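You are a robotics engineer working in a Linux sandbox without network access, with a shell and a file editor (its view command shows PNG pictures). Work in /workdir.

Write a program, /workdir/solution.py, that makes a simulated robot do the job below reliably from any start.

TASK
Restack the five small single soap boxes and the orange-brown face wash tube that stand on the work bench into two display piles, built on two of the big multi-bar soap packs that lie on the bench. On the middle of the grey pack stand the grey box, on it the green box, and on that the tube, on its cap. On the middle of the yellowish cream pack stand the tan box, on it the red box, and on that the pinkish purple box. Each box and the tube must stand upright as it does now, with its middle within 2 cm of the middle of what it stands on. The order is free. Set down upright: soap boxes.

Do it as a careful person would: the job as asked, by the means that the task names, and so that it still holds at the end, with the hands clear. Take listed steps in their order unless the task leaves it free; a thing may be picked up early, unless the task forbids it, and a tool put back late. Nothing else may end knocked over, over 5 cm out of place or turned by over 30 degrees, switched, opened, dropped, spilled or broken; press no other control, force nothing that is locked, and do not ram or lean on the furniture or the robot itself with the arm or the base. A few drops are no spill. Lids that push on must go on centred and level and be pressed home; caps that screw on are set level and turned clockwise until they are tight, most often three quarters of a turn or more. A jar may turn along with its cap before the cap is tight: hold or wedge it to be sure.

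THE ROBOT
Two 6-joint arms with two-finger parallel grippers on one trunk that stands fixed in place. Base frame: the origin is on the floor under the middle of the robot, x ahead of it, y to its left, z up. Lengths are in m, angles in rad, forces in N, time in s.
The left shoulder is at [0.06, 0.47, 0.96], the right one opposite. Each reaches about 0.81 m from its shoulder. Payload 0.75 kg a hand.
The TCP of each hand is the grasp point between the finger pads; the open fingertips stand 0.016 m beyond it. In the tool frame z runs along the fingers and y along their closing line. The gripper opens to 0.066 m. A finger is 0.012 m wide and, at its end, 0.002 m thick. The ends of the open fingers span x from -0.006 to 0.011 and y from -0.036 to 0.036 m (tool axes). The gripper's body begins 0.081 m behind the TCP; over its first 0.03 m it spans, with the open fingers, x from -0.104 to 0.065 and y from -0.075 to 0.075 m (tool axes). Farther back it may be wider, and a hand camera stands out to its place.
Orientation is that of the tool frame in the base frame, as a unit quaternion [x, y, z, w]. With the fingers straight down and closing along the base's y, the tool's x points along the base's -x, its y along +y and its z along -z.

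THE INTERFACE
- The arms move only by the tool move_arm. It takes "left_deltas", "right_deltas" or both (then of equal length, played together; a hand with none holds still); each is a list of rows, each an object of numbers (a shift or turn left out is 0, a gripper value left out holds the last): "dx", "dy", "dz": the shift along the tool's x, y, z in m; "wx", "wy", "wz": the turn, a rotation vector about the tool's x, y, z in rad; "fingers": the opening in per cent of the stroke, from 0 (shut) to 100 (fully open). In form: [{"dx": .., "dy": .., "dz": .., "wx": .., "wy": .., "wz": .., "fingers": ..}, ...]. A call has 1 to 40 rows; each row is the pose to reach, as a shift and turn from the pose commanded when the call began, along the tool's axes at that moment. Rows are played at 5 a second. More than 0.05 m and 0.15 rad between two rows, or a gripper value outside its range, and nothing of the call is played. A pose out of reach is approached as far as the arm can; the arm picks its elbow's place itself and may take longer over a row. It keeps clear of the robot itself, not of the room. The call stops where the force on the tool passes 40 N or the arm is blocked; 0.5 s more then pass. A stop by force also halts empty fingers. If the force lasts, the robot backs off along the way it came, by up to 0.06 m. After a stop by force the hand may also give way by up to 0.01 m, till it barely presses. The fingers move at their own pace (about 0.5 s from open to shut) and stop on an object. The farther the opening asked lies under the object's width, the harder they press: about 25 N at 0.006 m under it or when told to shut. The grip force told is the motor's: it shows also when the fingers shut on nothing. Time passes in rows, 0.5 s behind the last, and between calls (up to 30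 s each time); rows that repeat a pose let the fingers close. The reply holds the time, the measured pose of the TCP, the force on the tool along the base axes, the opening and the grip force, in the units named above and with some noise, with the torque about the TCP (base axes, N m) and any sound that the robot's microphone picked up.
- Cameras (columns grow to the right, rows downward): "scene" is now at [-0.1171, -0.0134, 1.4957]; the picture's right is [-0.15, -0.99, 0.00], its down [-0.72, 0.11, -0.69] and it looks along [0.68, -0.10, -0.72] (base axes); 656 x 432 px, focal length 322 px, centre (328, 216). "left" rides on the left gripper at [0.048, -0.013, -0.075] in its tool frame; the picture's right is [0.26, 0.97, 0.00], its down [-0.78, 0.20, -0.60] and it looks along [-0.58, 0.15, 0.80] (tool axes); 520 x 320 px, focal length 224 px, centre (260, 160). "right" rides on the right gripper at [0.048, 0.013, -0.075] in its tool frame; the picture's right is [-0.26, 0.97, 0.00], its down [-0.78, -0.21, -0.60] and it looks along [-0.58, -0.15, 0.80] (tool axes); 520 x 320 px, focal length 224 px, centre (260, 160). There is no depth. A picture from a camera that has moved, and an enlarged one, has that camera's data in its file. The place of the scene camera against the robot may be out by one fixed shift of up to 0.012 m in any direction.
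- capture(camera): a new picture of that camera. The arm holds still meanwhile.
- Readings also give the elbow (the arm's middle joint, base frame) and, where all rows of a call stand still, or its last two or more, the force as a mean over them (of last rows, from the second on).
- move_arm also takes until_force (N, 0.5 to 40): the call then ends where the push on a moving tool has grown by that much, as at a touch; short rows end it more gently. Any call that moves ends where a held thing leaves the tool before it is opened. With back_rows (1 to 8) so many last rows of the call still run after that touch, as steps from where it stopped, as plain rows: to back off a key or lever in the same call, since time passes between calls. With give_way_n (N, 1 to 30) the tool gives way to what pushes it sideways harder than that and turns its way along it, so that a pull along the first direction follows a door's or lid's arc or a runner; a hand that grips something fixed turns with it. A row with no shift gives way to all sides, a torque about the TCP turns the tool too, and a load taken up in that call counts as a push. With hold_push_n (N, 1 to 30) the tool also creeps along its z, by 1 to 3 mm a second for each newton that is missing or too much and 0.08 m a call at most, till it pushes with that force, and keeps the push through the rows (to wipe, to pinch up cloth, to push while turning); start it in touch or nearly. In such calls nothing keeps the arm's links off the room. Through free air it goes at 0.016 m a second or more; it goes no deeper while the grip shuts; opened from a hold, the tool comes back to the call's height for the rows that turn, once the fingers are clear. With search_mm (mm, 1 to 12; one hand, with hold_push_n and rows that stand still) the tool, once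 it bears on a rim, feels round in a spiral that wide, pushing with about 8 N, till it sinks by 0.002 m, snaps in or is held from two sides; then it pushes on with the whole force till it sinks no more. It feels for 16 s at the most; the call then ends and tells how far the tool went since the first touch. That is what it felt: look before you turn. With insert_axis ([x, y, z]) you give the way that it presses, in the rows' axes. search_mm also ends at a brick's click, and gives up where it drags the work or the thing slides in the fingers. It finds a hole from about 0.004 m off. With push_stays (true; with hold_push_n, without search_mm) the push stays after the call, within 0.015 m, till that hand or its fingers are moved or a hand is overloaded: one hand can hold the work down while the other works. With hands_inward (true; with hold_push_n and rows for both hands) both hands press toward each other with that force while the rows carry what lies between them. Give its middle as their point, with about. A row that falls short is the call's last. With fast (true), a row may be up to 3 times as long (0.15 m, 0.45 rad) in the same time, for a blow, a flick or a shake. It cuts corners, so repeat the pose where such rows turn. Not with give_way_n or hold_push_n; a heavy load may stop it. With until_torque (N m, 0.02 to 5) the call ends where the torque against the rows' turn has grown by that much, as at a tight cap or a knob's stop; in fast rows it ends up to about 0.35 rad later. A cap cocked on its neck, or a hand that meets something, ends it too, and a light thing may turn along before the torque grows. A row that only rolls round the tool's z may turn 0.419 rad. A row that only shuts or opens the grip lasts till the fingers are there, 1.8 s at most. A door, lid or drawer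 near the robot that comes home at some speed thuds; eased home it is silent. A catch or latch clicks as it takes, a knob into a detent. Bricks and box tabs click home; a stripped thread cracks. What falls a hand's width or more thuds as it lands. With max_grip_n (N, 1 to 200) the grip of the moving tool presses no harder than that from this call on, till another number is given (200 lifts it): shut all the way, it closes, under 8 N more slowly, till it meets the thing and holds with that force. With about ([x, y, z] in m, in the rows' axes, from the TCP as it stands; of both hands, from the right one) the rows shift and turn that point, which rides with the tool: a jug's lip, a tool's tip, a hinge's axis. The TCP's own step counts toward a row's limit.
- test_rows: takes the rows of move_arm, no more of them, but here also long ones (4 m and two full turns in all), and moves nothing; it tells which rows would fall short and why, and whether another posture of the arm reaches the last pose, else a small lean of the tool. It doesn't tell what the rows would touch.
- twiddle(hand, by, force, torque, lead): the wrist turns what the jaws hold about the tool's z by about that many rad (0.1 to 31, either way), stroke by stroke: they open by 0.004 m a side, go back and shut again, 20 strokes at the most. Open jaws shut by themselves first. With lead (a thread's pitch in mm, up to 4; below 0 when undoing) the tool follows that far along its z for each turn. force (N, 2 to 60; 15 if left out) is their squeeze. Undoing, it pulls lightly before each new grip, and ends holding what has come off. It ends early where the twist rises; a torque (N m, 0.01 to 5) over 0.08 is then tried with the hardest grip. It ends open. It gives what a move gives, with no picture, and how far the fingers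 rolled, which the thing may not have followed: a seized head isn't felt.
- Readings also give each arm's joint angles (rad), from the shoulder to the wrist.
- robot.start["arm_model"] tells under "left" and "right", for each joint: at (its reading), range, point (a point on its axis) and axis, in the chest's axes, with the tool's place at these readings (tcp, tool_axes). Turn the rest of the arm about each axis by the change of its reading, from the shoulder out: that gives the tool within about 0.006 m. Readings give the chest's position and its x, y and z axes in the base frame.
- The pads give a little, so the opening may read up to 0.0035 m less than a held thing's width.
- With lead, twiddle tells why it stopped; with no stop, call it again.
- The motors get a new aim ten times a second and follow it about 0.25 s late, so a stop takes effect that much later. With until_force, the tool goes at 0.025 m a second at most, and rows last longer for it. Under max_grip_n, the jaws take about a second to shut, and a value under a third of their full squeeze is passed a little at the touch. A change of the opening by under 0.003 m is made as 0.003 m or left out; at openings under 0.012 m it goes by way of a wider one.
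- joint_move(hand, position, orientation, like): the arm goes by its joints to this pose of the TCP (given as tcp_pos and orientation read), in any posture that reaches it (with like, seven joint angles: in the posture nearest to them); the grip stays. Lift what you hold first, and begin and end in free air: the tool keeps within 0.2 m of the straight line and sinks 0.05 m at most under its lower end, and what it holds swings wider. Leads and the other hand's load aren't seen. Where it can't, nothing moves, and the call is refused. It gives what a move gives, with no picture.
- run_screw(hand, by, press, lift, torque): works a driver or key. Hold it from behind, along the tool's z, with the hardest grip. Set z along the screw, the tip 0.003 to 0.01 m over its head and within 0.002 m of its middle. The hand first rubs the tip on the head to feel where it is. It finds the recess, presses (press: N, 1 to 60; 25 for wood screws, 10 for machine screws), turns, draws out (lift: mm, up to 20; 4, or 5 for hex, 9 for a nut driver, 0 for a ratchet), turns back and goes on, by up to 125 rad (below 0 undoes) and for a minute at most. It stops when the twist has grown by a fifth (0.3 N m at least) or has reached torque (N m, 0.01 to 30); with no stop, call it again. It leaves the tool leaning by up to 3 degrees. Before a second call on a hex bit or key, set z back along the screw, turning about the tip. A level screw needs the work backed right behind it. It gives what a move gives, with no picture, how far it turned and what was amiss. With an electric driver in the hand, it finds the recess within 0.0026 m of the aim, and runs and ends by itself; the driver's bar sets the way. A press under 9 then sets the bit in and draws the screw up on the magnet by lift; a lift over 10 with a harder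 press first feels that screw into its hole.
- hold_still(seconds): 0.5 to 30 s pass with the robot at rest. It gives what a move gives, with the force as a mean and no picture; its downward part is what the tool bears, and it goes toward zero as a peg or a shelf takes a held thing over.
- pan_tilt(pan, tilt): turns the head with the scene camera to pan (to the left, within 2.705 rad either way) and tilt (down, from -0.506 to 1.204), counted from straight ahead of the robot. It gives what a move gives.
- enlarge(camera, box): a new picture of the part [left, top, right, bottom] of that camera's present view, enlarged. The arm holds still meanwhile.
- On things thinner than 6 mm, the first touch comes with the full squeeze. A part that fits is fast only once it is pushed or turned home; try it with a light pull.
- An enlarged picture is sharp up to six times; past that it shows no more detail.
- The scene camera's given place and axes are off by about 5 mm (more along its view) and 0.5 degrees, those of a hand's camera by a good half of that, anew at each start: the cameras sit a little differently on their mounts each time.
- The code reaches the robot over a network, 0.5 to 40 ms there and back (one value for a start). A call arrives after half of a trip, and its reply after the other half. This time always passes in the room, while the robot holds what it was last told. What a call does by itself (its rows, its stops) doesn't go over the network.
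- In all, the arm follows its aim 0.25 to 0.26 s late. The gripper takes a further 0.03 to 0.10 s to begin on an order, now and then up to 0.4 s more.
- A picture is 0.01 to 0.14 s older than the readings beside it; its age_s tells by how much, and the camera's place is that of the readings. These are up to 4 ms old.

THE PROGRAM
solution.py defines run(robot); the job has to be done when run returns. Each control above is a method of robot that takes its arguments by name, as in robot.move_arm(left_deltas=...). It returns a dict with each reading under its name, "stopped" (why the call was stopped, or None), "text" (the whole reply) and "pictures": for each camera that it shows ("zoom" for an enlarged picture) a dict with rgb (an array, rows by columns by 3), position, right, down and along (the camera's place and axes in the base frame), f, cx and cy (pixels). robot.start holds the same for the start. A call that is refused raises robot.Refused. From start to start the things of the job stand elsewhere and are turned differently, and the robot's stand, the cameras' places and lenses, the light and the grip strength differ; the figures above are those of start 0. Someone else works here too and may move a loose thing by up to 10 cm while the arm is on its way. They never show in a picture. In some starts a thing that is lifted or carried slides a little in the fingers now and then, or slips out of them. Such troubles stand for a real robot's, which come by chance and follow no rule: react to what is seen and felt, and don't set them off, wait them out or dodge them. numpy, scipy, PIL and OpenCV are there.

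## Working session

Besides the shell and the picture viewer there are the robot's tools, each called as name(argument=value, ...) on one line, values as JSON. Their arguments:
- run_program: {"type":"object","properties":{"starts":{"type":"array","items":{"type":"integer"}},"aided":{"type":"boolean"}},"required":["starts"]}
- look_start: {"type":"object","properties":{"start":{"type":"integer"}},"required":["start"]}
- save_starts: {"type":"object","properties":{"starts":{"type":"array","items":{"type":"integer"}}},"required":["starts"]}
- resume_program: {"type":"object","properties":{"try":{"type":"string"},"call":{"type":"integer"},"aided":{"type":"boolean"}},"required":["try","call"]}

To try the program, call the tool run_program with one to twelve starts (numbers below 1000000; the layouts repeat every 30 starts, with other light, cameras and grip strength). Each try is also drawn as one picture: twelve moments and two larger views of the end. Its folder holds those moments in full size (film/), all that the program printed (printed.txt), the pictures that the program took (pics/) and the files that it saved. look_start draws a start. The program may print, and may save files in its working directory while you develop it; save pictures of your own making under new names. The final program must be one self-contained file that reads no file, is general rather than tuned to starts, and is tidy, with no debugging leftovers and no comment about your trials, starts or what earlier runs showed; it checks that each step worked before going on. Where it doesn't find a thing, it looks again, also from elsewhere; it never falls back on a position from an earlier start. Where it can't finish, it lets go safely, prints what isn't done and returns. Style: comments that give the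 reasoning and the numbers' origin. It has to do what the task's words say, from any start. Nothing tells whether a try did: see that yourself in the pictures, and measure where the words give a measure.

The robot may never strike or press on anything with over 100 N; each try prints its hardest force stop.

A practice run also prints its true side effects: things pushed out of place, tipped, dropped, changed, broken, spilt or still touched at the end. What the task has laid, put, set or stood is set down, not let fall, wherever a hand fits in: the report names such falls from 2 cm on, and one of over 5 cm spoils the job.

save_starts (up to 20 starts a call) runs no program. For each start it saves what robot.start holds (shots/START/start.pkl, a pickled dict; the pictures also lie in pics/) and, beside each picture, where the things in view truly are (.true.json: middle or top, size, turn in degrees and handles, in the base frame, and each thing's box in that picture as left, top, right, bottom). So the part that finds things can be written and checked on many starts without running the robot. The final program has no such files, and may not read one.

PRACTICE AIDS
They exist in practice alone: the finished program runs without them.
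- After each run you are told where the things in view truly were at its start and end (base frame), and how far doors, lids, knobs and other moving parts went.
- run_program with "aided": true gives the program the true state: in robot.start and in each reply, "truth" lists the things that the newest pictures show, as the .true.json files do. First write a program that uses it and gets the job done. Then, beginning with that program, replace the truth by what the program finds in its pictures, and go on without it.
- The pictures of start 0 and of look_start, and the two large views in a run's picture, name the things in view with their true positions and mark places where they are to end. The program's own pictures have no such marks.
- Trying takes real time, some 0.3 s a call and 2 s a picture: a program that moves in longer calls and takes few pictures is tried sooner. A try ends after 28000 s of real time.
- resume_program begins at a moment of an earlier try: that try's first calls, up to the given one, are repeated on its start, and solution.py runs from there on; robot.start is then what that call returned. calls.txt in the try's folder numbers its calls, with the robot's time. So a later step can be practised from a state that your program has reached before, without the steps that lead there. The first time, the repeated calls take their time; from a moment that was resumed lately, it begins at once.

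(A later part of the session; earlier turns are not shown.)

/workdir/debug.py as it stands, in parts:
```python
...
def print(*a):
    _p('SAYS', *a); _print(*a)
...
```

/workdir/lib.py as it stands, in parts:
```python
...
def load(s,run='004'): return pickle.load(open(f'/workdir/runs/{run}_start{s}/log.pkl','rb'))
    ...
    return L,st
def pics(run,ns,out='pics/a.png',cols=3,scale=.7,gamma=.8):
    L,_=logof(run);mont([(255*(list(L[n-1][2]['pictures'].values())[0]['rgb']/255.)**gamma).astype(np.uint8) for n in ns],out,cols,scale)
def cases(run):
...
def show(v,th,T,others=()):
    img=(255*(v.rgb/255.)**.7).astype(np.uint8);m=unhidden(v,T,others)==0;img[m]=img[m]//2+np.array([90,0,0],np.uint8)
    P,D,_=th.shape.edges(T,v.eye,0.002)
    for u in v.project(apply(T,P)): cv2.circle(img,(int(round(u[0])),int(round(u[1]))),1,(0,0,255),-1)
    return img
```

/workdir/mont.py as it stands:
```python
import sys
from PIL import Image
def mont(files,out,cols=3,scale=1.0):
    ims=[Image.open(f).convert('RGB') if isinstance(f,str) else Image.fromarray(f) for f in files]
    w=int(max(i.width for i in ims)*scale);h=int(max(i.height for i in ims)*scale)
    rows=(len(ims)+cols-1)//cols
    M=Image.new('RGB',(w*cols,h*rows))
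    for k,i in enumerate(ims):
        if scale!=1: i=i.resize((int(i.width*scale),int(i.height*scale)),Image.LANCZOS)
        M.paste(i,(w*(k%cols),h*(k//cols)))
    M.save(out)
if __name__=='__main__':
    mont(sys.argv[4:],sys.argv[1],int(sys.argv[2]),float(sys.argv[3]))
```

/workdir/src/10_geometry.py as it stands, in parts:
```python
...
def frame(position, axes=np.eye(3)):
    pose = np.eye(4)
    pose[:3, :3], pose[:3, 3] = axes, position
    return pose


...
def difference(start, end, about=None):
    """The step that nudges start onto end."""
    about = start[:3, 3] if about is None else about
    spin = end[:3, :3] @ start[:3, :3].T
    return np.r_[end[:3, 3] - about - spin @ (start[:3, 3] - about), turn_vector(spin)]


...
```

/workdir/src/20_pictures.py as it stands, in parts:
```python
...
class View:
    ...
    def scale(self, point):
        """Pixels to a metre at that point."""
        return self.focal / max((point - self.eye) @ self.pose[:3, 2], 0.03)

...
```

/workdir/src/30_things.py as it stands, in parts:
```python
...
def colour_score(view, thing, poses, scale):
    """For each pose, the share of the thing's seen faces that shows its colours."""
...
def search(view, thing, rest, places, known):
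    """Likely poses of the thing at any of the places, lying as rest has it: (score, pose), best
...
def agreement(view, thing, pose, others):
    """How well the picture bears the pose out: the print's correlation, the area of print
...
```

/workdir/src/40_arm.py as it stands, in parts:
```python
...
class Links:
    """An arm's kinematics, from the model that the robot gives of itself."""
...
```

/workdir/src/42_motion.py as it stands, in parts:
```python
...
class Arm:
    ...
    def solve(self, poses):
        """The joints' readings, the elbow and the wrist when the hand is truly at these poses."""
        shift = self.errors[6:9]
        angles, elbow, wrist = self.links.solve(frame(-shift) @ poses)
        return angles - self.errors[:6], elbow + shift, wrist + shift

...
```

run_program(starts=[2,3,4,5,6,7,8,9], aided=true)

```text
start 2: the simulator could not run this start; take another

start 3: the program did not end by itself; ended at 34 s after 36 calls; force stops 0; side effects: none; picture: runs/010_start3/film.png
truly, at the start (base frame, m): menthol soap box middle [0.476, 0.185, 0.882], turned 90.0 degrees; dusty rose soap pack middle [0.614, 0.162, 0.879], turned 100.0 degrees; shea soap box middle [0.457, -0.073, 0.882], turned 90.0 degrees; dusty lemon soap pack middle [0.606, -0.03, 0.878], turned 113.0 degrees; aloe soap box middle [0.527, 0.428, 0.882], turned 90.0 degrees; tulsi soap box middle [0.421, -0.224, 0.882], turned 90.0 degrees; honey soap box middle [0.605, -0.274, 0.882], turned 90.0 degrees; clay face wash tube middle [0.614, 0.511, 0.935], turned -14.0 degrees
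truly, at the end (base frame, m): menthol soap box middle [0.476, 0.185, 0.882], turned 90.0 degrees; dusty rose soap pack middle [0.614, 0.162, 0.879], turned 100.0 degrees; shea soap box middle [0.457, -0.073, 0.882], turned 90.0 degrees; dusty lemon soap pack middle [0.606, -0.03, 0.878], turned 113.0 degrees; aloe soap box middle [0.527, 0.428, 0.882], turned 90.0 degrees; tulsi soap box middle [0.421, -0.224, 0.882], turned 90.0 degrees; honey soap box middle [0.605, -0.274, 0.882], turned 90.0 degrees; clay face wash tube middle [0.614, 0.511, 0.935], turned -14.0 degrees; sticky herbal soap pack middle [0.78, -0.03, 0.878], turned 90.0 degrees; dusty aqua soap pack middle [0.77, 0.1, 0.878], turned 90.0 degrees; shelf care card middle [0.72, -0.22, 0.85], turned -90.0 degrees

start 4: the program ran to its end; ended at 396 s after 354 calls; force stops 0; side effects: none; picture: runs/010_start4/film.png
truly, at the start (base frame, m): menthol soap box middle [0.386, 0.065, 0.882], turned 90.0 degrees; dusty rose soap pack middle [0.505, 0.027, 0.879], turned -88.0 degrees; shea soap box middle [0.424, -0.087, 0.882], turned 90.0 degrees; dusty lemon soap pack middle [0.541, -0.184, 0.878], turned -107.0 degrees; aloe soap box middle [0.437, 0.328, 0.882], turned 90.0 degrees; tulsi soap box middle [0.428, -0.288, 0.882], turned 90.0 degrees; honey soap box middle [0.498, -0.336, 0.882], turned 90.0 degrees; clay face wash tube middle [0.564, 0.428, 0.935], turned -179.0 degrees
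truly, at the end (base frame, m): menthol soap box middle [0.503, 0.024, 0.941], turned 92.0 degrees; dusty rose soap pack middle [0.505, 0.027, 0.879], turned -88.0 degrees; shea soap box middle [0.542, -0.185, 0.938], turned 66.0 degrees; dusty lemon soap pack middle [0.541, -0.184, 0.878], turned -107.0 degrees; aloe soap box middle [0.504, 0.025, 1.005], turned 93.0 degrees; tulsi soap box middle [0.543, -0.185, 1.002], turned -130.0 degrees; honey soap box middle [0.545, -0.186, 1.066], turned 58.0 degrees; clay face wash tube middle [0.564, 0.428, 0.935], turned -179.0 degrees; wad of shrink film middle [0.849, 0.303, 0.855], its own corners [[0.833, 0.292, 0.85], [0.868, 0.334, 0.858], [0.877, 0.312, 0.859], [0.825, 0.272, 0.852]], 24% lying open; herbal soap pack middle [0.9, 0.53, 0.89], turned -180.0 degrees; plastic crate middle [0.91, 0.53, 0.935], turned -180.0 degrees; spray bottle middle [0.94, 0.3, 0.985], turned 160.0 degrees; spray bottle trigger middle [0.974, 0.288, 1.075], turned to -0.0 degrees (shut 0.0, open 20.0)
truly, parts that move: stamp's sprung foot slides from 0 (shut) to 12 (open) mm: -0 at the start, -0 to -0 on the way, -0 at the end; scan key slides from 0 (shut) to 2 (open) mm: -0 at the start, -0 to -0 on the way, -0 at the end; kitchen scale tare button slides from 0 (shut) to 2 (open) mm: -0 at the start, -0 to -0 on the way, -0 at the end; top pedestal drawer slides from 0 (shut) to 455 (open) mm: 0 at the start, 0 to 0 on the way, 0 at the end; spray bottle trigger turns from 0 (shut) to 20 (open) degrees: -0 at the start, -0 to -0 on the way, -0 at the end
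Trouble: the hand's camera does not show the tube in its place.
Trouble: the hand's camera does not show the tube in its place.
Trouble: the hand's camera does not show the tube in its place.
Trouble: the hand's camera does not show the tube in its place.

start 5: the program ran to its end; ended at 413 s after 356 calls; force stops 0; side effects: none; picture: runs/010_start5/film.png
truly, at the start (base frame, m): menthol soap box middle [0.384, 0.073, 0.882], turned 90.0 degrees; dusty rose soap pack middle [0.497, -0.039, 0.879], turned 121.0 degrees; shea soap box middle [0.308, -0.195, 0.882], turned 90.0 degrees; dusty lemon soap pack middle [0.5, -0.17, 0.878], turned 90.0 degrees; aloe soap box middle [0.354, 0.197, 0.882], turned 90.0 degrees; tulsi soap box middle [0.515, -0.344, 0.882], turned 90.0 degrees; honey soap box middle [0.385, -0.48, 0.882], turned 90.0 degrees; clay face wash tube middle [0.444, 0.366, 0.935], turned -105.0 degrees; shelf care card middle [0.62, -0.32, 0.85], turned -90.0 degrees
truly, at the end (base frame, m): menthol soap box middle [0.5, -0.038, 0.941], turned 69.0 degrees; dusty rose soap pack middle [0.497, -0.039, 0.879], turned 122.0 degrees; shea soap box middle [0.501, -0.17, 0.938], turned -149.0 degrees; dusty lemon soap pack middle [0.5, -0.17, 0.878], turned 90.0 degrees; aloe soap box middle [0.503, -0.037, 1.005], turned 69.0 degrees; tulsi soap box middle [0.5, -0.169, 1.002], turned -157.0 degrees; honey soap box middle [0.503, -0.169, 1.066], turned -150.0 degrees; clay face wash tube middle [0.503, -0.037, 1.122], turned -73.0 degrees
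truly, parts that move: stamp's sprung foot slides from 0 (shut) to 12 (open) mm: -0 at the start, -0 to -0 on the way, -0 at the end; label printer lid turns from 0 (shut) to 105 (open) degrees: -0 at the start, -0 to -0 on the way, -0 at the end; kitchen scale tare button slides from 0 (shut) to 2 (open) mm: -0 at the start, -0 to -0 on the way, -0 at the end; top pedestal drawer slides from 0 (shut) to 455 (open) mm: 0 at the start, 0 to 0 on the way, 0 at the end; print key slides from 0 (shut) to 2 (open) mm: -0 at the start, -0 to -0 on the way, -0 at the end; scan key slides from 0 (shut) to 2 (open) mm: -0 at the start, -0 to -0 on the way, -0 at the end
Trouble: the green box is no longer where it was.
Trouble: the hand's camera does not show the grey box in its place.
Both piles stand.

start 6: the program ran to its end; ended at 427 s after 351 calls; force stops 0; side effects: none; picture: runs/010_start6/film.png
truly, at the start (base frame, m): menthol soap box middle [0.346, 0.163, 0.882], turned 90.0 degrees; dusty rose soap pack middle [0.54, 0.15, 0.879], turned 142.0 degrees; shea soap box middle [0.354, -0.096, 0.882], turned 90.0 degrees; dusty lemon soap pack middle [0.465, -0.083, 0.878], turned -35.0 degrees; aloe soap box middle [0.43, 0.189, 0.882], turned 90.0 degrees; tulsi soap box middle [0.365, -0.331, 0.882], turned 90.0 degrees; honey soap box middle [0.457, -0.426, 0.882], turned 90.0 degrees; clay face wash tube middle [0.513, 0.37, 0.935], turned -134.0 degrees; shelf care card middle [0.62, -0.32, 0.85], turned -90.0 degrees; sticky herbal soap pack middle [0.68, -0.13, 0.878], turned 90.0 degrees
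truly, at the end (base frame, m): menthol soap box middle [0.54, 0.147, 0.941], turned -37.0 degrees; dusty rose soap pack middle [0.54, 0.15, 0.879], turned 142.0 degrees; shea soap box middle [0.467, -0.083, 0.938], turned 93.0 degrees; dusty lemon soap pack middle [0.465, -0.083, 0.878], turned -35.0 degrees; aloe soap box middle [0.542, 0.148, 1.005], turned 105.0 degrees; tulsi soap box middle [0.47, -0.083, 1.002], turned -87.0 degrees; honey soap box middle [0.472, -0.082, 1.066], turned 93.0 degrees; clay face wash tube middle [0.543, 0.148, 1.122], turned 98.0 degrees
truly, parts that move: spray bottle trigger turns from 0 (shut) to 20 (open) degrees: -0 at the start, -0 to -0 on the way, -0 at the end; stamp's sprung foot slides from 0 (shut) to 12 (open) mm: -0 at the start, -0 to -0 on the way, -0 at the end; scan key slides from 0 (shut) to 2 (open) mm: -0 at the start, -0 to -0 on the way, -0 at the end; print key slides from 0 (shut) to 2 (open) mm: -0 at the start, -0 to -0 on the way, -0 at the end; kitchen scale tare button slides from 0 (shut) to 2 (open) mm: -0 at the start, -0 to -0 on the way, -0 at the end; label printer lid turns from 0 (shut) to 105 (open) degrees: -0 at the start, -0 to -0 on the way, -0 at the end; top pedestal drawer slides from 0 (shut) to 455 (open) mm: 0 at the start, 0 to 0 on the way, 0 at the end
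Trouble: the hand's camera does not show the grey box in its place.
Trouble: the hand's camera does not show the tube in its place.
Both piles stand.

start 7: the program ran to its end; ended at 410 s after 328 calls; force stops 0; side effects: none; picture: runs/010_start7/film.png
truly, at the start (base frame, m): menthol soap box middle [0.367, 0.015, 0.882], turned 90.0 degrees; dusty rose soap pack middle [0.476, 0.051, 0.879], turned 115.0 degrees; shea soap box middle [0.321, -0.178, 0.882], turned 90.0 degrees; dusty lemon soap pack middle [0.488, -0.132, 0.878], turned 22.0 degrees; aloe soap box middle [0.392, 0.293, 0.882], turned 90.0 degrees; tulsi soap box middle [0.318, -0.373, 0.882], turned 90.0 degrees; honey soap box middle [0.436, -0.391, 0.882], turned 90.0 degrees; clay face wash tube middle [0.476, 0.358, 0.935], turned 67.0 degrees
truly, at the end (base frame, m): menthol soap box middle [0.477, 0.052, 0.941], turned 69.0 degrees; dusty rose soap pack middle [0.476, 0.051, 0.879], turned 115.0 degrees; shea soap box middle [0.489, -0.13, 0.938], turned 81.0 degrees; dusty lemon soap pack middle [0.488, -0.132, 0.878], turned 22.0 degrees; aloe soap box middle [0.477, 0.052, 1.005], turned -103.0 degrees; tulsi soap box middle [0.491, -0.131, 1.002], turned -91.0 degrees; honey soap box middle [0.495, -0.131, 1.066], turned 89.0 degrees; clay face wash tube middle [0.477, 0.05, 1.122], turned -81.0 degrees
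truly, parts that move: stamp's sprung foot slides from 0 (shut) to 12 (open) mm: -0 at the start, -0 to -0 on the way, -0 at the end; scan key slides from 0 (shut) to 2 (open) mm: -0 at the start, -0 to -0 on the way, -0 at the end; kitchen scale tare button slides from 0 (shut) to 2 (open) mm: -0 at the start, -0 to -0 on the way, -0 at the end; print key slides from 0 (shut) to 2 (open) mm: -0 at the start, -0 to -0 on the way, -0 at the end; top pedestal drawer slides from 0 (shut) to 455 (open) mm: 0 at the start, 0 to 0 on the way, 0 at the end; spray bottle trigger turns from 0 (shut) to 20 (open) degrees: -0 at the start, -0 to -0 on the way, -0 at the end
Both piles stand.

start 8: the program ran to its end; ended at 456 s after 387 calls; force stops 1, the hardest at 40 N; side effects: none; picture: runs/010_start8/film.png
truly, at the start (base frame, m): menthol soap box middle [0.454, 0.031, 0.882], turned 90.0 degrees; dusty rose soap pack middle [0.612, 0.068, 0.879], turned -159.0 degrees; shea soap box middle [0.424, -0.197, 0.882], turned 90.0 degrees; dusty lemon soap pack middle [0.606, -0.119, 0.878], turned 11.0 degrees; aloe soap box middle [0.436, 0.229, 0.882], turned 90.0 degrees; tulsi soap box middle [0.576, -0.269, 0.882], turned 90.0 degrees; honey soap box middle [0.49, -0.465, 0.882], turned 90.0 degrees; clay face wash tube middle [0.527, 0.347, 0.935], turned -26.0 degrees
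truly, at the end (base frame, m): menthol soap box middle [0.611, 0.067, 0.941], turned 126.0 degrees; dusty rose soap pack middle [0.612, 0.068, 0.879], turned -159.0 degrees; shea soap box middle [0.609, -0.117, 0.938], turned 56.0 degrees; dusty lemon soap pack middle [0.606, -0.119, 0.878], turned 11.0 degrees; aloe soap box middle [0.613, 0.066, 1.005], turned -54.0 degrees; tulsi soap box middle [0.612, -0.118, 1.002], turned 56.0 degrees; honey soap box middle [0.616, -0.119, 1.066], turned 57.0 degrees; clay face wash tube middle [0.616, 0.066, 1.122], turned -47.0 degrees
truly, parts that move: stamp's sprung foot slides from 0 (shut) to 12 (open) mm: -0 at the start, -0 to -0 on the way, -0 at the end; kitchen scale tare button slides from 0 (shut) to 2 (open) mm: -0 at the start, -0 to -0 on the way, -0 at the end; spray bottle trigger turns from 0 (shut) to 20 (open) degrees: -0 at the start, -0 to -0 on the way, -0 at the end; top pedestal drawer slides from 0 (shut) to 455 (open) mm: 0 at the start, 0 to 0 on the way, 0 at the end
Trouble: the left arm was stopped: stopped in row 2 (left hand): the force on the tool passed its limit at 40 N (the readings are from after the stop); the commanded pose is now the measured one.
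Both piles stand.

start 9: the program ran to its end; ended at 396 s after 341 calls; force stops 0; side effects: none; picture: runs/010_start9/film.png
truly, at the start (base frame, m): menthol soap box middle [0.463, 0.02, 0.882], turned 90.0 degrees; dusty rose soap pack middle [0.444, 0.153, 0.879], turned 7.0 degrees; shea soap box middle [0.394, -0.071, 0.882], turned 90.0 degrees; dusty lemon soap pack middle [0.502, -0.137, 0.878], turned 165.0 degrees; aloe soap box middle [0.342, 0.218, 0.882], turned 90.0 degrees; tulsi soap box middle [0.361, -0.282, 0.882], turned 90.0 degrees; honey soap box middle [0.507, -0.362, 0.882], turned 90.0 degrees; clay face wash tube middle [0.445, 0.452, 0.935], turned 172.0 degrees
truly, at the end (base frame, m): menthol soap box middle [0.445, 0.151, 0.941], turned 45.0 degrees; dusty rose soap pack middle [0.444, 0.153, 0.879], turned 7.0 degrees; shea soap box middle [0.503, -0.136, 0.938], turned 83.0 degrees; dusty lemon soap pack middle [0.502, -0.137, 0.878], turned 165.0 degrees; aloe soap box middle [0.445, 0.151, 1.005], turned 53.0 degrees; tulsi soap box middle [0.504, -0.135, 1.002], turned -98.0 degrees; honey soap box middle [0.506, -0.135, 1.066], turned -106.0 degrees; clay face wash tube middle [0.445, 0.452, 0.935], turned 172.0 degrees; wad of shrink film middle [0.8, 0.353, 0.855], its own corners [[0.783, 0.341, 0.85], [0.818, 0.384, 0.858], [0.827, 0.362, 0.859], [0.775, 0.322, 0.852]], 24% lying open; herbal soap pack middle [0.85, 0.58, 0.89], turned 180.0 degrees; plastic crate middle [0.86, 0.58, 0.935], turned -180.0 degrees
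truly, parts that move: stamp's sprung foot slides from 0 (shut) to 12 (open) mm: -0 at the start, -0 to -0 on the way, -0 at the end; label printer lid turns from 0 (shut) to 105 (open) degrees: -0 at the start, -0 to -0 on the way, -0 at the end; scan key slides from 0 (shut) to 2 (open) mm: -0 at the start, -0 to -0 on the way, -0 at the end; spray bottle trigger turns from 0 (shut) to 20 (open) degrees: -0 at the start, -0 to -0 on the way, -0 at the end; kitchen scale tare button slides from 0 (shut) to 2 (open) mm: -0 at the start, -0 to -0 on the way, -0 at the end; print key slides from 0 (shut) to 2 (open) mm: -0 at the start, -0 to -0 on the way, -0 at the end; top pedestal drawer slides from 0 (shut) to 455 (open) mm: 0 at the start, 0 to 0 on the way, 0 at the end
Trouble: the hand's camera does not show the tube in its place.
Trouble: the hand's camera does not show the tube in its place.
Trouble: the hand's camera does not show the tube in its place.
Trouble: the hand's camera does not show the tube in its place.
```

```bash
cd /workdir; ls runs/010_start3 runs/010_start2; tail -5 runs/010_start3/calls.txt | cut -c1-200; tail -5 runs/010_start3/trace.txt; cat runs/010_start3/printed.txt; free -m; for s in 4 5 6 7 8 9; do echo "== $s"; grep -E "TROUBLE|real|!! stop|still|find" runs/010_start$s/trace.txt | cut -c1-170; done; grep -h "truth" runs/010_start*/trace.txt | cut -c1-130 | head -50
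```

```text
runs/010_start2:
pics
printed.txt
solution.py

runs/010_start3:
calls.txt
film
film.png
pics
printed.txt
solution.py
trace.txt
32 33.4 s move_arm
33 33.4 s enlarge
34 33.7 s enlarge
35 33.9 s enlarge
36 34.0 s capture
 19  10.0 survey {'red box': [0.415, -0.23], 'purple box': [0.599, -0.28], 'tan box': [0.452, -0.079], 'green box': [0.523, 0.422], 'tube': [0.61, 0.505], 'cream pack': [0.6, -0.037], 'grey pack': [0.608, 0.155], 'grey box': [0.471, 0.179]} [-5.4 -6.3 -0. ]
 27  10.0 plan grey box -> grey box 1.6 48
 30  27.8   still tube None m0.84 a3 o0.27 err [ 1.3  0.2 -0. ] tilt 0/0.0
 31  27.8   sight green box [0.2 -2.7 -0.3|2.7 1.8 -2.4] m0.82 a114 o0.82 dq [-0.6  0.2  0.1  1.5  1.9  2.2] [ 4.9 -5.7  0.3 -0.  -0.7 -0.3]
               total        used        free      shared  buff/cache   available
Mem:            3984         356        3330          13         523        3628
Swap:              0           0           0
== 4
 92 101.8   still purple box None m0.13 a0 o0.26 err [ 1.9  0.2 -0.3] tilt 0/0.0
309 346.7 TROUBLE in sight the hand's camera does not show the tube in its place m0.21 a2 o0.58
309 346.7 TROUBLE in pick the hand's camera does not show the tube in its place m0.21 a2 o0.58
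324 362.8 TROUBLE in sight the hand's camera does not show the tube in its place m0.30 a10 o0.47
324 362.8 TROUBLE in pick the hand's camera does not show the tube in its place m0.30 a10 o0.47
339 379.4 TROUBLE in sight the hand's camera does not show the tube in its place m0.25 a3 o0.59
339 379.4 TROUBLE in pick the hand's camera does not show the tube in its place m0.25 a3 o0.59
354 395.7 TROUBLE in sight the hand's camera does not show the tube in its place m0.31 a9 o0.50
354 395.7 TROUBLE in pick the hand's camera does not show the tube in its place m0.31 a9 o0.50
354 395.7 real 2110 s, cpu 186 s, pictures 234
== 5
269 305.5   still green box False m0.42 a24 o0.47 err [ 1.1 -1.7 -0.5] tilt 0/0.0
287 320.8 TROUBLE in sight the hand's camera does not show the grey box in its place m0.40 a57 o0.42
356 410.0 real 2131 s, cpu 185 s, pictures 231
== 6
 39  36.2 TROUBLE in sight the hand's camera does not show the grey box in its place m0.42 a33 o0.35
302 361.6 TROUBLE in sight the hand's camera does not show the tube in its place m0.38 a33 o0.56
302 361.6 TROUBLE in pick the hand's camera does not show the tube in its place m0.38 a33 o0.56
351 423.6 real 2125 s, cpu 188 s, pictures 218
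== 7
134 152.6   still tube None m0.00 a0 o0.25 err [-1.3  0.1 -0. ] tilt 0/0.0
328 406.9 real 2099 s, cpu 188 s, pictures 190
== 8
 30  26.6   still tube None m0.00 a0 o0.25 err [-2.8  0.3 -0. ] tilt 0/0.0
217 254.7 !! stopped stopped in row 2 (left hand): the force on the tool passed its limit at 40 N (the readings are from after the stop); the commanded pose is now the me
218 255.7 TROUBLE in follow the left arm was stopped: stopped in row 2 (left hand): the force on the tool passed its limit at 40 N (the readings are from after the stop);
218 255.7 TROUBLE in put the left arm was stopped: stopped in row 2 (left hand): the force on the tool passed its limit at 40 N (the readings are from after the stop); th
387 451.8 real 2166 s, cpu 185 s, pictures 228
== 9
281 334.2 TROUBLE in sight the hand's camera does not show the tube in its place m0.26 a34 o0.63
281 334.2 TROUBLE in pick the hand's camera does not show the tube in its place m0.26 a34 o0.63
301 354.6 TROUBLE in sight the hand's camera does not show the tube in its place m0.27 a27 o0.63
301 354.6 TROUBLE in pick the hand's camera does not show the tube in its place m0.27 a27 o0.63
321 375.0 TROUBLE in sight the hand's camera does not show the tube in its place m0.24 a29 o0.63
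321 375.0 TROUBLE in pick the hand's camera does not show the tube in its place m0.24 a29 o0.63
341 396.1 TROUBLE in sight the hand's camera does not show the tube in its place m0.24 a34 o0.64
341 396.1 TROUBLE in pick the hand's camera does not show the tube in its place m0.24 a34 o0.64
341 396.1 real 2096 s, cpu 185 s, pictures 219
 82  92.9 !! truth: grey box moved [0.503, 0.027, 0.949] -> [0.503, 0.025, 0.941] yaw 92.0->92.0 tilt 0
147 163.1 !! truth: tan box moved [0.541, -0.184, 0.944] -> [0.542, -0.185, 0.938] yaw 66.0->66.0 tilt 0
192 221.1 !! truth: green box moved [0.504, 0.025, 1.012] -> [0.504, 0.025, 1.005] yaw 93.0->93.0 tilt 0
245 280.9 !! truth: red box moved [0.542, -0.185, 1.009] -> [0.543, -0.185, 1.002] yaw -129.0->-130.0 tilt 0
296 334.0 !! truth: purple box moved [0.544, -0.186, 1.073] -> [0.545, -0.186, 1.066] yaw 58.0->58.0 tilt 0
 77  85.6 !! truth: grey box moved [0.498, -0.04, 0.946] -> [0.5, -0.038, 0.941] yaw 69.0->69.0 tilt 0
122 141.0 !! truth: tan box moved [0.499, -0.169, 0.946] -> [0.5, -0.17, 0.938] yaw -149.0->-149.0 tilt 0
165 192.9 !! truth: green box moved [0.501, -0.038, 1.009] -> [0.503, -0.037, 1.005] yaw 69.0->69.0 tilt 0
211 245.7 !! truth: red box moved [0.5, -0.17, 1.007] -> [0.5, -0.169, 1.002] yaw -156.0->-157.0 tilt 0
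257 297.0 !! truth: purple box moved [0.502, -0.169, 1.071] -> [0.503, -0.169, 1.066] yaw -150.0->-150.0 tilt 0
349 410.0 !! truth: tube moved [0.502, -0.036, 1.13] -> [0.503, -0.037, 1.122] yaw -74.0->-73.0 tilt 0
 87 101.7 !! truth: grey box moved [0.538, 0.149, 0.946] -> [0.539, 0.148, 0.941] yaw -38.0->-38.0 tilt 0
136 160.3 !! truth: tan box moved [0.467, -0.083, 0.947] -> [0.467, -0.084, 0.938] yaw 94.0->93.0 tilt 0
184 214.3 !! truth: green box moved [0.542, 0.149, 1.012] -> [0.542, 0.148, 1.005] yaw 105.0->105.0 tilt 0
240 290.9 !! truth: red box moved [0.468, -0.085, 1.006] -> [0.47, -0.083, 1.002] yaw -86.0->-87.0 tilt 0
285 344.5 !! truth: purple box moved [0.471, -0.084, 1.073] -> [0.472, -0.082, 1.066] yaw 93.0->93.0 tilt 0
344 423.6 !! truth: tube moved [0.542, 0.148, 1.129] -> [0.543, 0.148, 1.122] yaw 97.0->98.0 tilt 0
 76  86.4 !! truth: grey box moved [0.475, 0.05, 0.949] -> [0.477, 0.053, 0.941] yaw 69.0->69.0 tilt 0
124 144.2 !! truth: tan box moved [0.487, -0.132, 0.943] -> [0.489, -0.131, 0.938] yaw 82.0->82.0 tilt 0
184 232.4 !! truth: green box moved [0.477, 0.053, 1.013] -> [0.477, 0.052, 1.005] yaw -104.0->-104.0 tilt 0
233 295.8 !! truth: red box moved [0.491, -0.133, 1.007] -> [0.491, -0.131, 1.002] yaw -91.0->-91.0 tilt 0
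280 350.2 !! truth: purple box moved [0.492, -0.132, 1.074] -> [0.495, -0.131, 1.066] yaw 89.0->89.0 tilt 0
321 406.9 !! truth: tube moved [0.477, 0.051, 1.128] -> [0.477, 0.05, 1.122] yaw -82.0->-81.0 tilt 0
 76  82.0 !! truth: grey box moved [0.612, 0.069, 0.95] -> [0.611, 0.067, 0.941] yaw 126.0->126.0 tilt 0
138 159.4 !! truth: tan box moved [0.605, -0.12, 0.94] -> [0.608, -0.119, 0.938] yaw 56.0->56.0 tilt 0
185 215.4 !! truth: red box moved [0.61, -0.12, 1.008] -> [0.612, -0.118, 1.002] yaw 56.0->56.0 tilt 0
244 288.8 !! truth: green box moved [0.61, 0.483, 0.887] -> [0.611, 0.482, 0.882] yaw -60.0->-60.0 tilt 0
290 342.9 !! truth: green box moved [0.611, 0.067, 1.012] -> [0.613, 0.066, 1.005] yaw -54.0->-54.0 tilt 0
335 396.8 !! truth: purple box moved [0.614, -0.118, 1.07] -> [0.616, -0.119, 1.066] yaw 56.0->57.0 tilt 0
380 451.8 !! truth: tube moved [0.614, 0.066, 1.128] -> [0.616, 0.066, 1.122] yaw -47.0->-47.0 tilt 0
 81  90.7 !! truth: grey box moved [0.444, 0.154, 0.948] -> [0.445, 0.151, 0.941] yaw 45.0->45.0 tilt 0
133 153.3 !! truth: tan box moved [0.503, -0.138, 0.945] -> [0.503, -0.137, 0.938] yaw 83.0->83.0 tilt 0
177 207.5 !! truth: green box moved [0.445, 0.152, 1.009] -> [0.445, 0.151, 1.005] yaw 53.0->53.0 tilt 0
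220 264.4 !! truth: red box moved [0.501, -0.137, 1.009] -> [0.504, -0.135, 1.002] yaw -97.0->-98.0 tilt 0
264 319.6 !! truth: purple box moved [0.505, -0.134, 1.073] -> [0.506, -0.135, 1.066] yaw -105.0->-106.0 tilt 0
```

```bash
cd /workdir; awk '$1>=196 && $1<=244' runs/010_start8/trace.txt | cut -c1-150; echo; grep -h " load " runs/010_start*/trace.txt runs/009_start1/printed.txt | python -c "
import sys,re
for l in sys.stdin:
    m=re.search(r'load \[(.*?)\]',l);v=list(map(float,m.group(1).replace('|',' ').split()))
    if max(map(abs,v[:3]))>2.5 or max(map(abs,v[3:]))>2 or all(x==0 for x in v): print(l[:130].rstrip())"
```

```text
196 225.8   sight green box [-0.5 -0.3 -0.4|-0.3 0.2 -0.0] m0.83 a33 o0.86 dq [ 1.   0.  -0.1 -1.1 -1.9 -2.1] [-7.8 -6.2  0.3  0.2  0.1 -1.7]
196 225.8 PICK left green box lean 45 head 90 [0. 0. 0.] 0.066
200 230.5   sight green box [-0.3 0.2 -0.1|-0.0 0.0 0.0] m0.81 a38 o0.84
202 233.5   sight green box [0.3 -0.0 0.2|-0.0 -0.0 0.0] m0.95 a21 o0.78
204 235.6   sight green box [0.3 0.1 -0.1|-0.0 -0.0 -0.0] m0.79 a23 o0.73
207 238.5   load [-0.2 -1.1 -0.2|0.2 -0.6 -0.1] m0.85 a21 o0.65 w36.4 err [-1.9 -0.3 -0. ] tilt 0/0.6
209 241.1   load [-0.0 -0.0 -0.2|-0.0 0.2 0.0] m0.94 a21 o0.53 w36.4 err [-2.2 -0.5 -0. ] tilt 0/0.9
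211 246.3   load [-0.2 -0.5 0.7|0.0 0.2 -0.0] m0.91 a21 o0.54 w36.4 err [-0.7  1.3  0.5] tilt 0/0.5
213 250.8   load [0.1 0.6 0.3|0.0 -0.4 -0.0] m0.90 a21 o0.50 w36.4 err [0.7 0.5 1.1] tilt 2/0.9
215 250.8 PUT [ 615.7   65.1 1004.5]
216 250.8   watch [-0.1 0.0 -0.7|0.1 0.0 -0.0] m0.56 a20 o0.59 err [-0.4  0.5  0.4] tilt 2/1.1 [ 616.2   66.5 1024.4]
217 254.7 !! stopped stopped in row 2 (left hand): the force on the tool passed its limit at 40 N (the readings are from after the stop); the commande
218 255.7 TROUBLE in follow the left arm was stopped: stopped in row 2 (left hand): the force on the tool passed its limit at 40 N (the readings are f
218 255.7 TROUBLE in put the left arm was stopped: stopped in row 2 (left hand): the force on the tool passed its limit at 40 N (the readings are from
218 255.7 SAYS Trouble: the left arm was stopped: stopped in row 2 (left hand): the force on the tool passed its limit at 40 N (the readings are from 
227 266.4   load [0.1 0.0 -0.0|-0.0 0.2 -0.0] m0.89 a21 o0.57 w36.4 err [-5.4  1.1  0.4] tilt 1/0.7
229 269.7   load [-0.1 0.2 -0.0|0.0 -0.1 -0.0] m0.88 a21 o0.66 w36.4 err [-5.   1.6  0.1] tilt 1/0.2
230 269.7 PUT [610. 480. 882.]
231 269.7   watch [0.2 -0.7 0.5|-0.0 0.0 -0.0] m0.69 a22 o0.69 err [-4.8  0.8  0.5] tilt 1/0.2 [608.8 479.8 910.5]
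233 272.3   load [-0.1 -0.0 0.2|0.0 -0.1 -0.0] m0.86 a21 o0.68 w36.4 err [-4.9  1.   1.1] tilt 0/0.3
234 272.3   watch [0.0 -0.3 0.2|0.0 0.0 -0.0] m0.75 a22 o0.64 err [-4.8  0.7  1.3] tilt 0/0.3 [610.8 479.7 900.3]
236 274.7   load [0.2 -0.0 0.1|-0.0 -0.0 -0.0] m0.85 a21 o0.68 w36.4 err [-5.1  0.3  0.4] tilt 1/0.2
237 274.7   watch [-0.1 -0.3 0.2|0.0 0.0 -0.0] m0.75 a22 o0.65 err [-5.3 -0.   1.7] tilt 1/0.2 [609.4 479.9 888.7]
240 279.7   letgo [1.2 -0.8 0.6|-0.5 -0.6 0.1]
244 288.8 !! truth: green box moved [0.61, 0.483, 0.887] -> [0.611, 0.482, 0.882] yaw -60.0->-60.0 tilt 0

284 317.6   load [-0.0 -0.0 -0.0|0.0 0.0 0.0] m0.90 a18 o0.65 w36.3 err [ 2.1  0.4 -0.7] tilt 1/0.4
147 172.0   load [2.0 0.4 1.4|-0.0 -2.3 0.0] m0.88 a22 o0.58 w36.5 err [ 1.3 -0.5 -1. ] tilt 3/2.7
190 224.9   load [1.4 0.1 4.4|-0.0 0.6 0.0] m0.70 a52 o0.83 w36.5 err [-0.9 -0.8 -0.1] tilt 1/0.4
321 372.4   load [13.3 -0.1 2.5|0.0 -0.1 -0.2] m0.94 a82 o0.79 w33.8 err [ 3.7 -0.4  1.8] tilt 1/0.6
 68  79.3   load [0.7 1.1 5.3|-0.0 0.1 0.0] m0.74 a40 o0.54 w36.5 err [-0.6  1.5  0.3] tilt 1/0.7
163 187.6   load [3.5 -0.3 4.3|0.0 -2.2 -0.0] m0.85 a16 o0.56 w36.5 err [-1.1  0.9  0.6] tilt 2/2.5
221 263.3   load [1.9 -0.4 1.9|0.0 -2.2 0.0] m0.89 a18 o0.63 w36.5 err [ 1.4  0.7 -1.1] tilt 2/1.7
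324 389.8   load [-3.2 -2.6 -6.3|0.5 0.5 -0.4] m0.87 a10 o0.42 w35.3 err [-4.  -2.6  4.7] tilt 0/0.7
326 392.4   load [0.5 -0.0 3.6|-0.0 -2.5 0.0] m0.72 a10 o0.48 w35.3 err [-1.5 -0.4  3.1] tilt 0/2.1
328 399.8   load [1.3 0.1 4.4|0.0 1.6 0.1] m0.48 a24 o0.77 w35.3 err [ 1.7  0.7 -0.6] tilt 2/1.7
304 382.6   load [0.2 0.1 -4.2|0.0 -0.6 0.2] m0.22 a26 o0.87 w35.7 err [-1.3  0.3  0.5] tilt 1/0.5
202 242.2   load [4.4 -0.7 4.3|-0.0 0.4 0.0] m0.80 a18 o0.61 w36.3 err [-0.7  0.1 -2.1] tilt 1/1.4
266 246.2   load [3.8 0.2 4.8|0.0 -2.1 0.0] m0.87 a25 o0.66 w36.5 err [-0.8 -0.3 -0.7] tilt 3/2.1
303 277.7   load [-0.1 1.2 2.0|-0.3 4.2 -0.9] m0.50 a26 o0.52 w31.5 err [ 0.7  0.5 -0.3] tilt 0/4.3
305 280.4   load [5.1 -0.4 -1.1|-0.3 0.6 -0.4] m0.50 a23 o0.57 w31.5 err [-2.4 -0.4 -4.8] tilt 0/4.9
307 287.8   load [0.0 0.0 0.0|0.0 0.0 0.0] m0.37 a23 o0.57 w31.5 err [-1.8  2.4 -4.4] tilt 2/2.0
309 291.7   load [-1.3 0.4 2.9|0.5 2.9 0.1] m0.45 a24 o0.60 w31.5 err [-0.9  0.5 -2.4] tilt 4/3.0
315 295.2   load [-4.6 -0.2 -0.1|0.4 0.3 -0.0] m0.46 a25 o0.61 w31.5 err [-0.3 -0.6  1.5] tilt 7/0.3
```

```bash
cd /workdir; export OMP_NUM_THREADS=1 OPENBLAS_NUM_THREADS=1; cat > t18.py <<'E'
# replay track cases: run:n run:n ...
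from lib import *
import sys,time
ims=[];C={}
np.set_printoptions(suppress=True,precision=1)
for arg in sys.argv[1:]:
  run,ns=arg.split(':');ns=list(map(int,ns.split(',')))
  for name,n,v,th,a,t in cases(run):
    if n in ns:
        T=globals()[name](v,th,*a);oth=a[2] if name=='track' else a[2]
        print(arg,n,name,th.name,'m%.2f a%.4f o%.2f'%agreement(v,th,T,oth),'col %.2f'%colour_score(v,th,T[None],v.scale(T[:3,3]))[0],difference(a[0] if name=='track' else a[0]@a[1],T)*([1e3]*3+[57]*3))
        img=show(v,th,T,oth);cv2.putText(img,'%s %d'%(run[-2:],n),(5,20),0,.6,(255,255,0),2);ims.append(cv2.resize(img,(520,320)))
mont(ims,'pics/a.png',3,.9)
E
python t18.py 010_start4:309,324 010_start5:287 010_start6:39,302 010_start9:281
```

```text
010_start4:309,324 309 track tube m0.23 a0.0002 o0.56 col 0.08 [ 1.1 -0.9 -0.6 -0.2  0.1  0.4]
010_start4:309,324 324 track tube m0.29 a0.0010 o0.48 col 0.08 [ 2.5  0.5  2.8 -0.2 -0.1 -0.2]
010_start5:287 287 track grey box m0.32 a0.0057 o0.56 col 0.47 [  1.   20.8 -14.3  -1.2   9.    1.3]
010_start6:39,302 39 track grey box m0.51 a0.0033 o0.39 col 0.44 [-9.1 -1.7 -0.6 -0.4  0.8  0.2]
010_start6:39,302 302 track tube m0.39 a0.0032 o0.56 col 0.25 [-0.8 -2.   0.2 -0.4 -0.1 -0.5]
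010_start9:281 281 track tube m0.23 a0.0032 o0.61 col 0.36 [ 5.7 -1.2  1.9 -0.9 -0.4 -0.5]
```

View /workdir/pics/a.png

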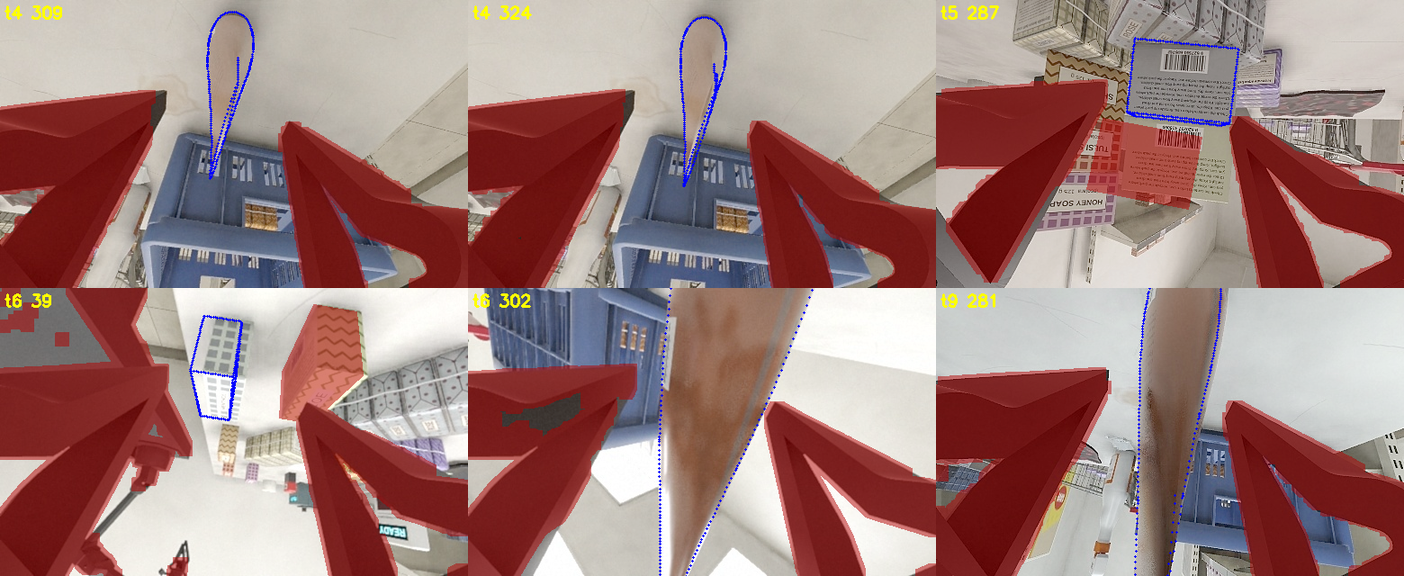

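```bash
cd /workdir; export OMP_NUM_THREADS=1 OPENBLAS_NUM_THREADS=1; cat > t22.py <<'E'
from lib import *
np.set_printoptions(suppress=True,precision=3,linewidth=200)
rows=[]
for run in ['009_start0','009_start1']+['010_start%d'%s for s in (4,5,6,7,8,9)]:
    L,st=pickle.load(open(f'runs/{run}/log.pkl','rb'))
    K={s:Links(st['arm_model'][s],np.array(st['chest position'])) for s in('left','right')}
    for n,(k,kw,d) in enumerate(L):
        if k=='move_arm':
            s='left' if 'left_deltas' in kw else 'right'
            T=frame(d[s+'_tcp_pos'],Rotation.from_quat(d[s+'_orientation']).as_matrix());a,e,w=K[s].solve(T)
            r=np.linalg.norm(w-K[s].shoulder);rows.append((r,np.linalg.norm(d[s+'_ft_force']),a[4]))
            if run=='010_start8' and 208<n+1<222: print(n+1,len(kw[s+'_deltas']),T[:3,3],'reach %.3f'%r,a,d[s+'_ft_force'],d['stopped'] and 'STOP')
rows=np.array(rows)
for lo in [0.2,.4,.5,.54,.56,.57,.58,.585,.59,.595,.6]:
    pass
E_=[0.2,.4,.5,.54,.56,.57,.58,.585,.59,.595,.6,.61]
for a,b in zip(E_,E_[1:]):
    m=(rows[:,0]>=a)&(rows[:,0]<b)
    if m.any(): print(a,b,m.sum(),np.percentile(rows[m,1],[50,90,100]).round(1))
E
python t22.py
```

```text
210 20 [0.608 0.184 1.025] reach 0.575 [-0.684  0.691  0.839  0.715  1.252 -1.096] [-6.1, 4.0, -9.5] None
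212 17 [0.615 0.067 1.02 ] reach 0.594 [-0.587  0.818  0.593 -0.164  1.025  0.311] [-30.6, 20.3, -10.8] None
217 2 [0.616 0.066 1.014] reach 0.591 [-0.586  0.809  0.636 -0.176  0.982  0.314] [-12.9, 8.3, -5.0] STOP
0.2 0.4 120 [ 8.7 13.8 17.1]
0.4 0.5 263 [11.  18.3 23. ]
0.5 0.54 268 [11.2 23.1 27.4]
0.54 0.56 235 [14.3 26.7 31.6]
0.56 0.57 80 [20.7 28.7 33.2]
0.57 0.58 29 [27.6 36.  37.1]
0.58 0.585 8 [22.3 36.7 38.2]
0.585 0.59 3 [34.3 35.6 36. ]
0.59 0.595 3 [26.9 36.  38.3]
```

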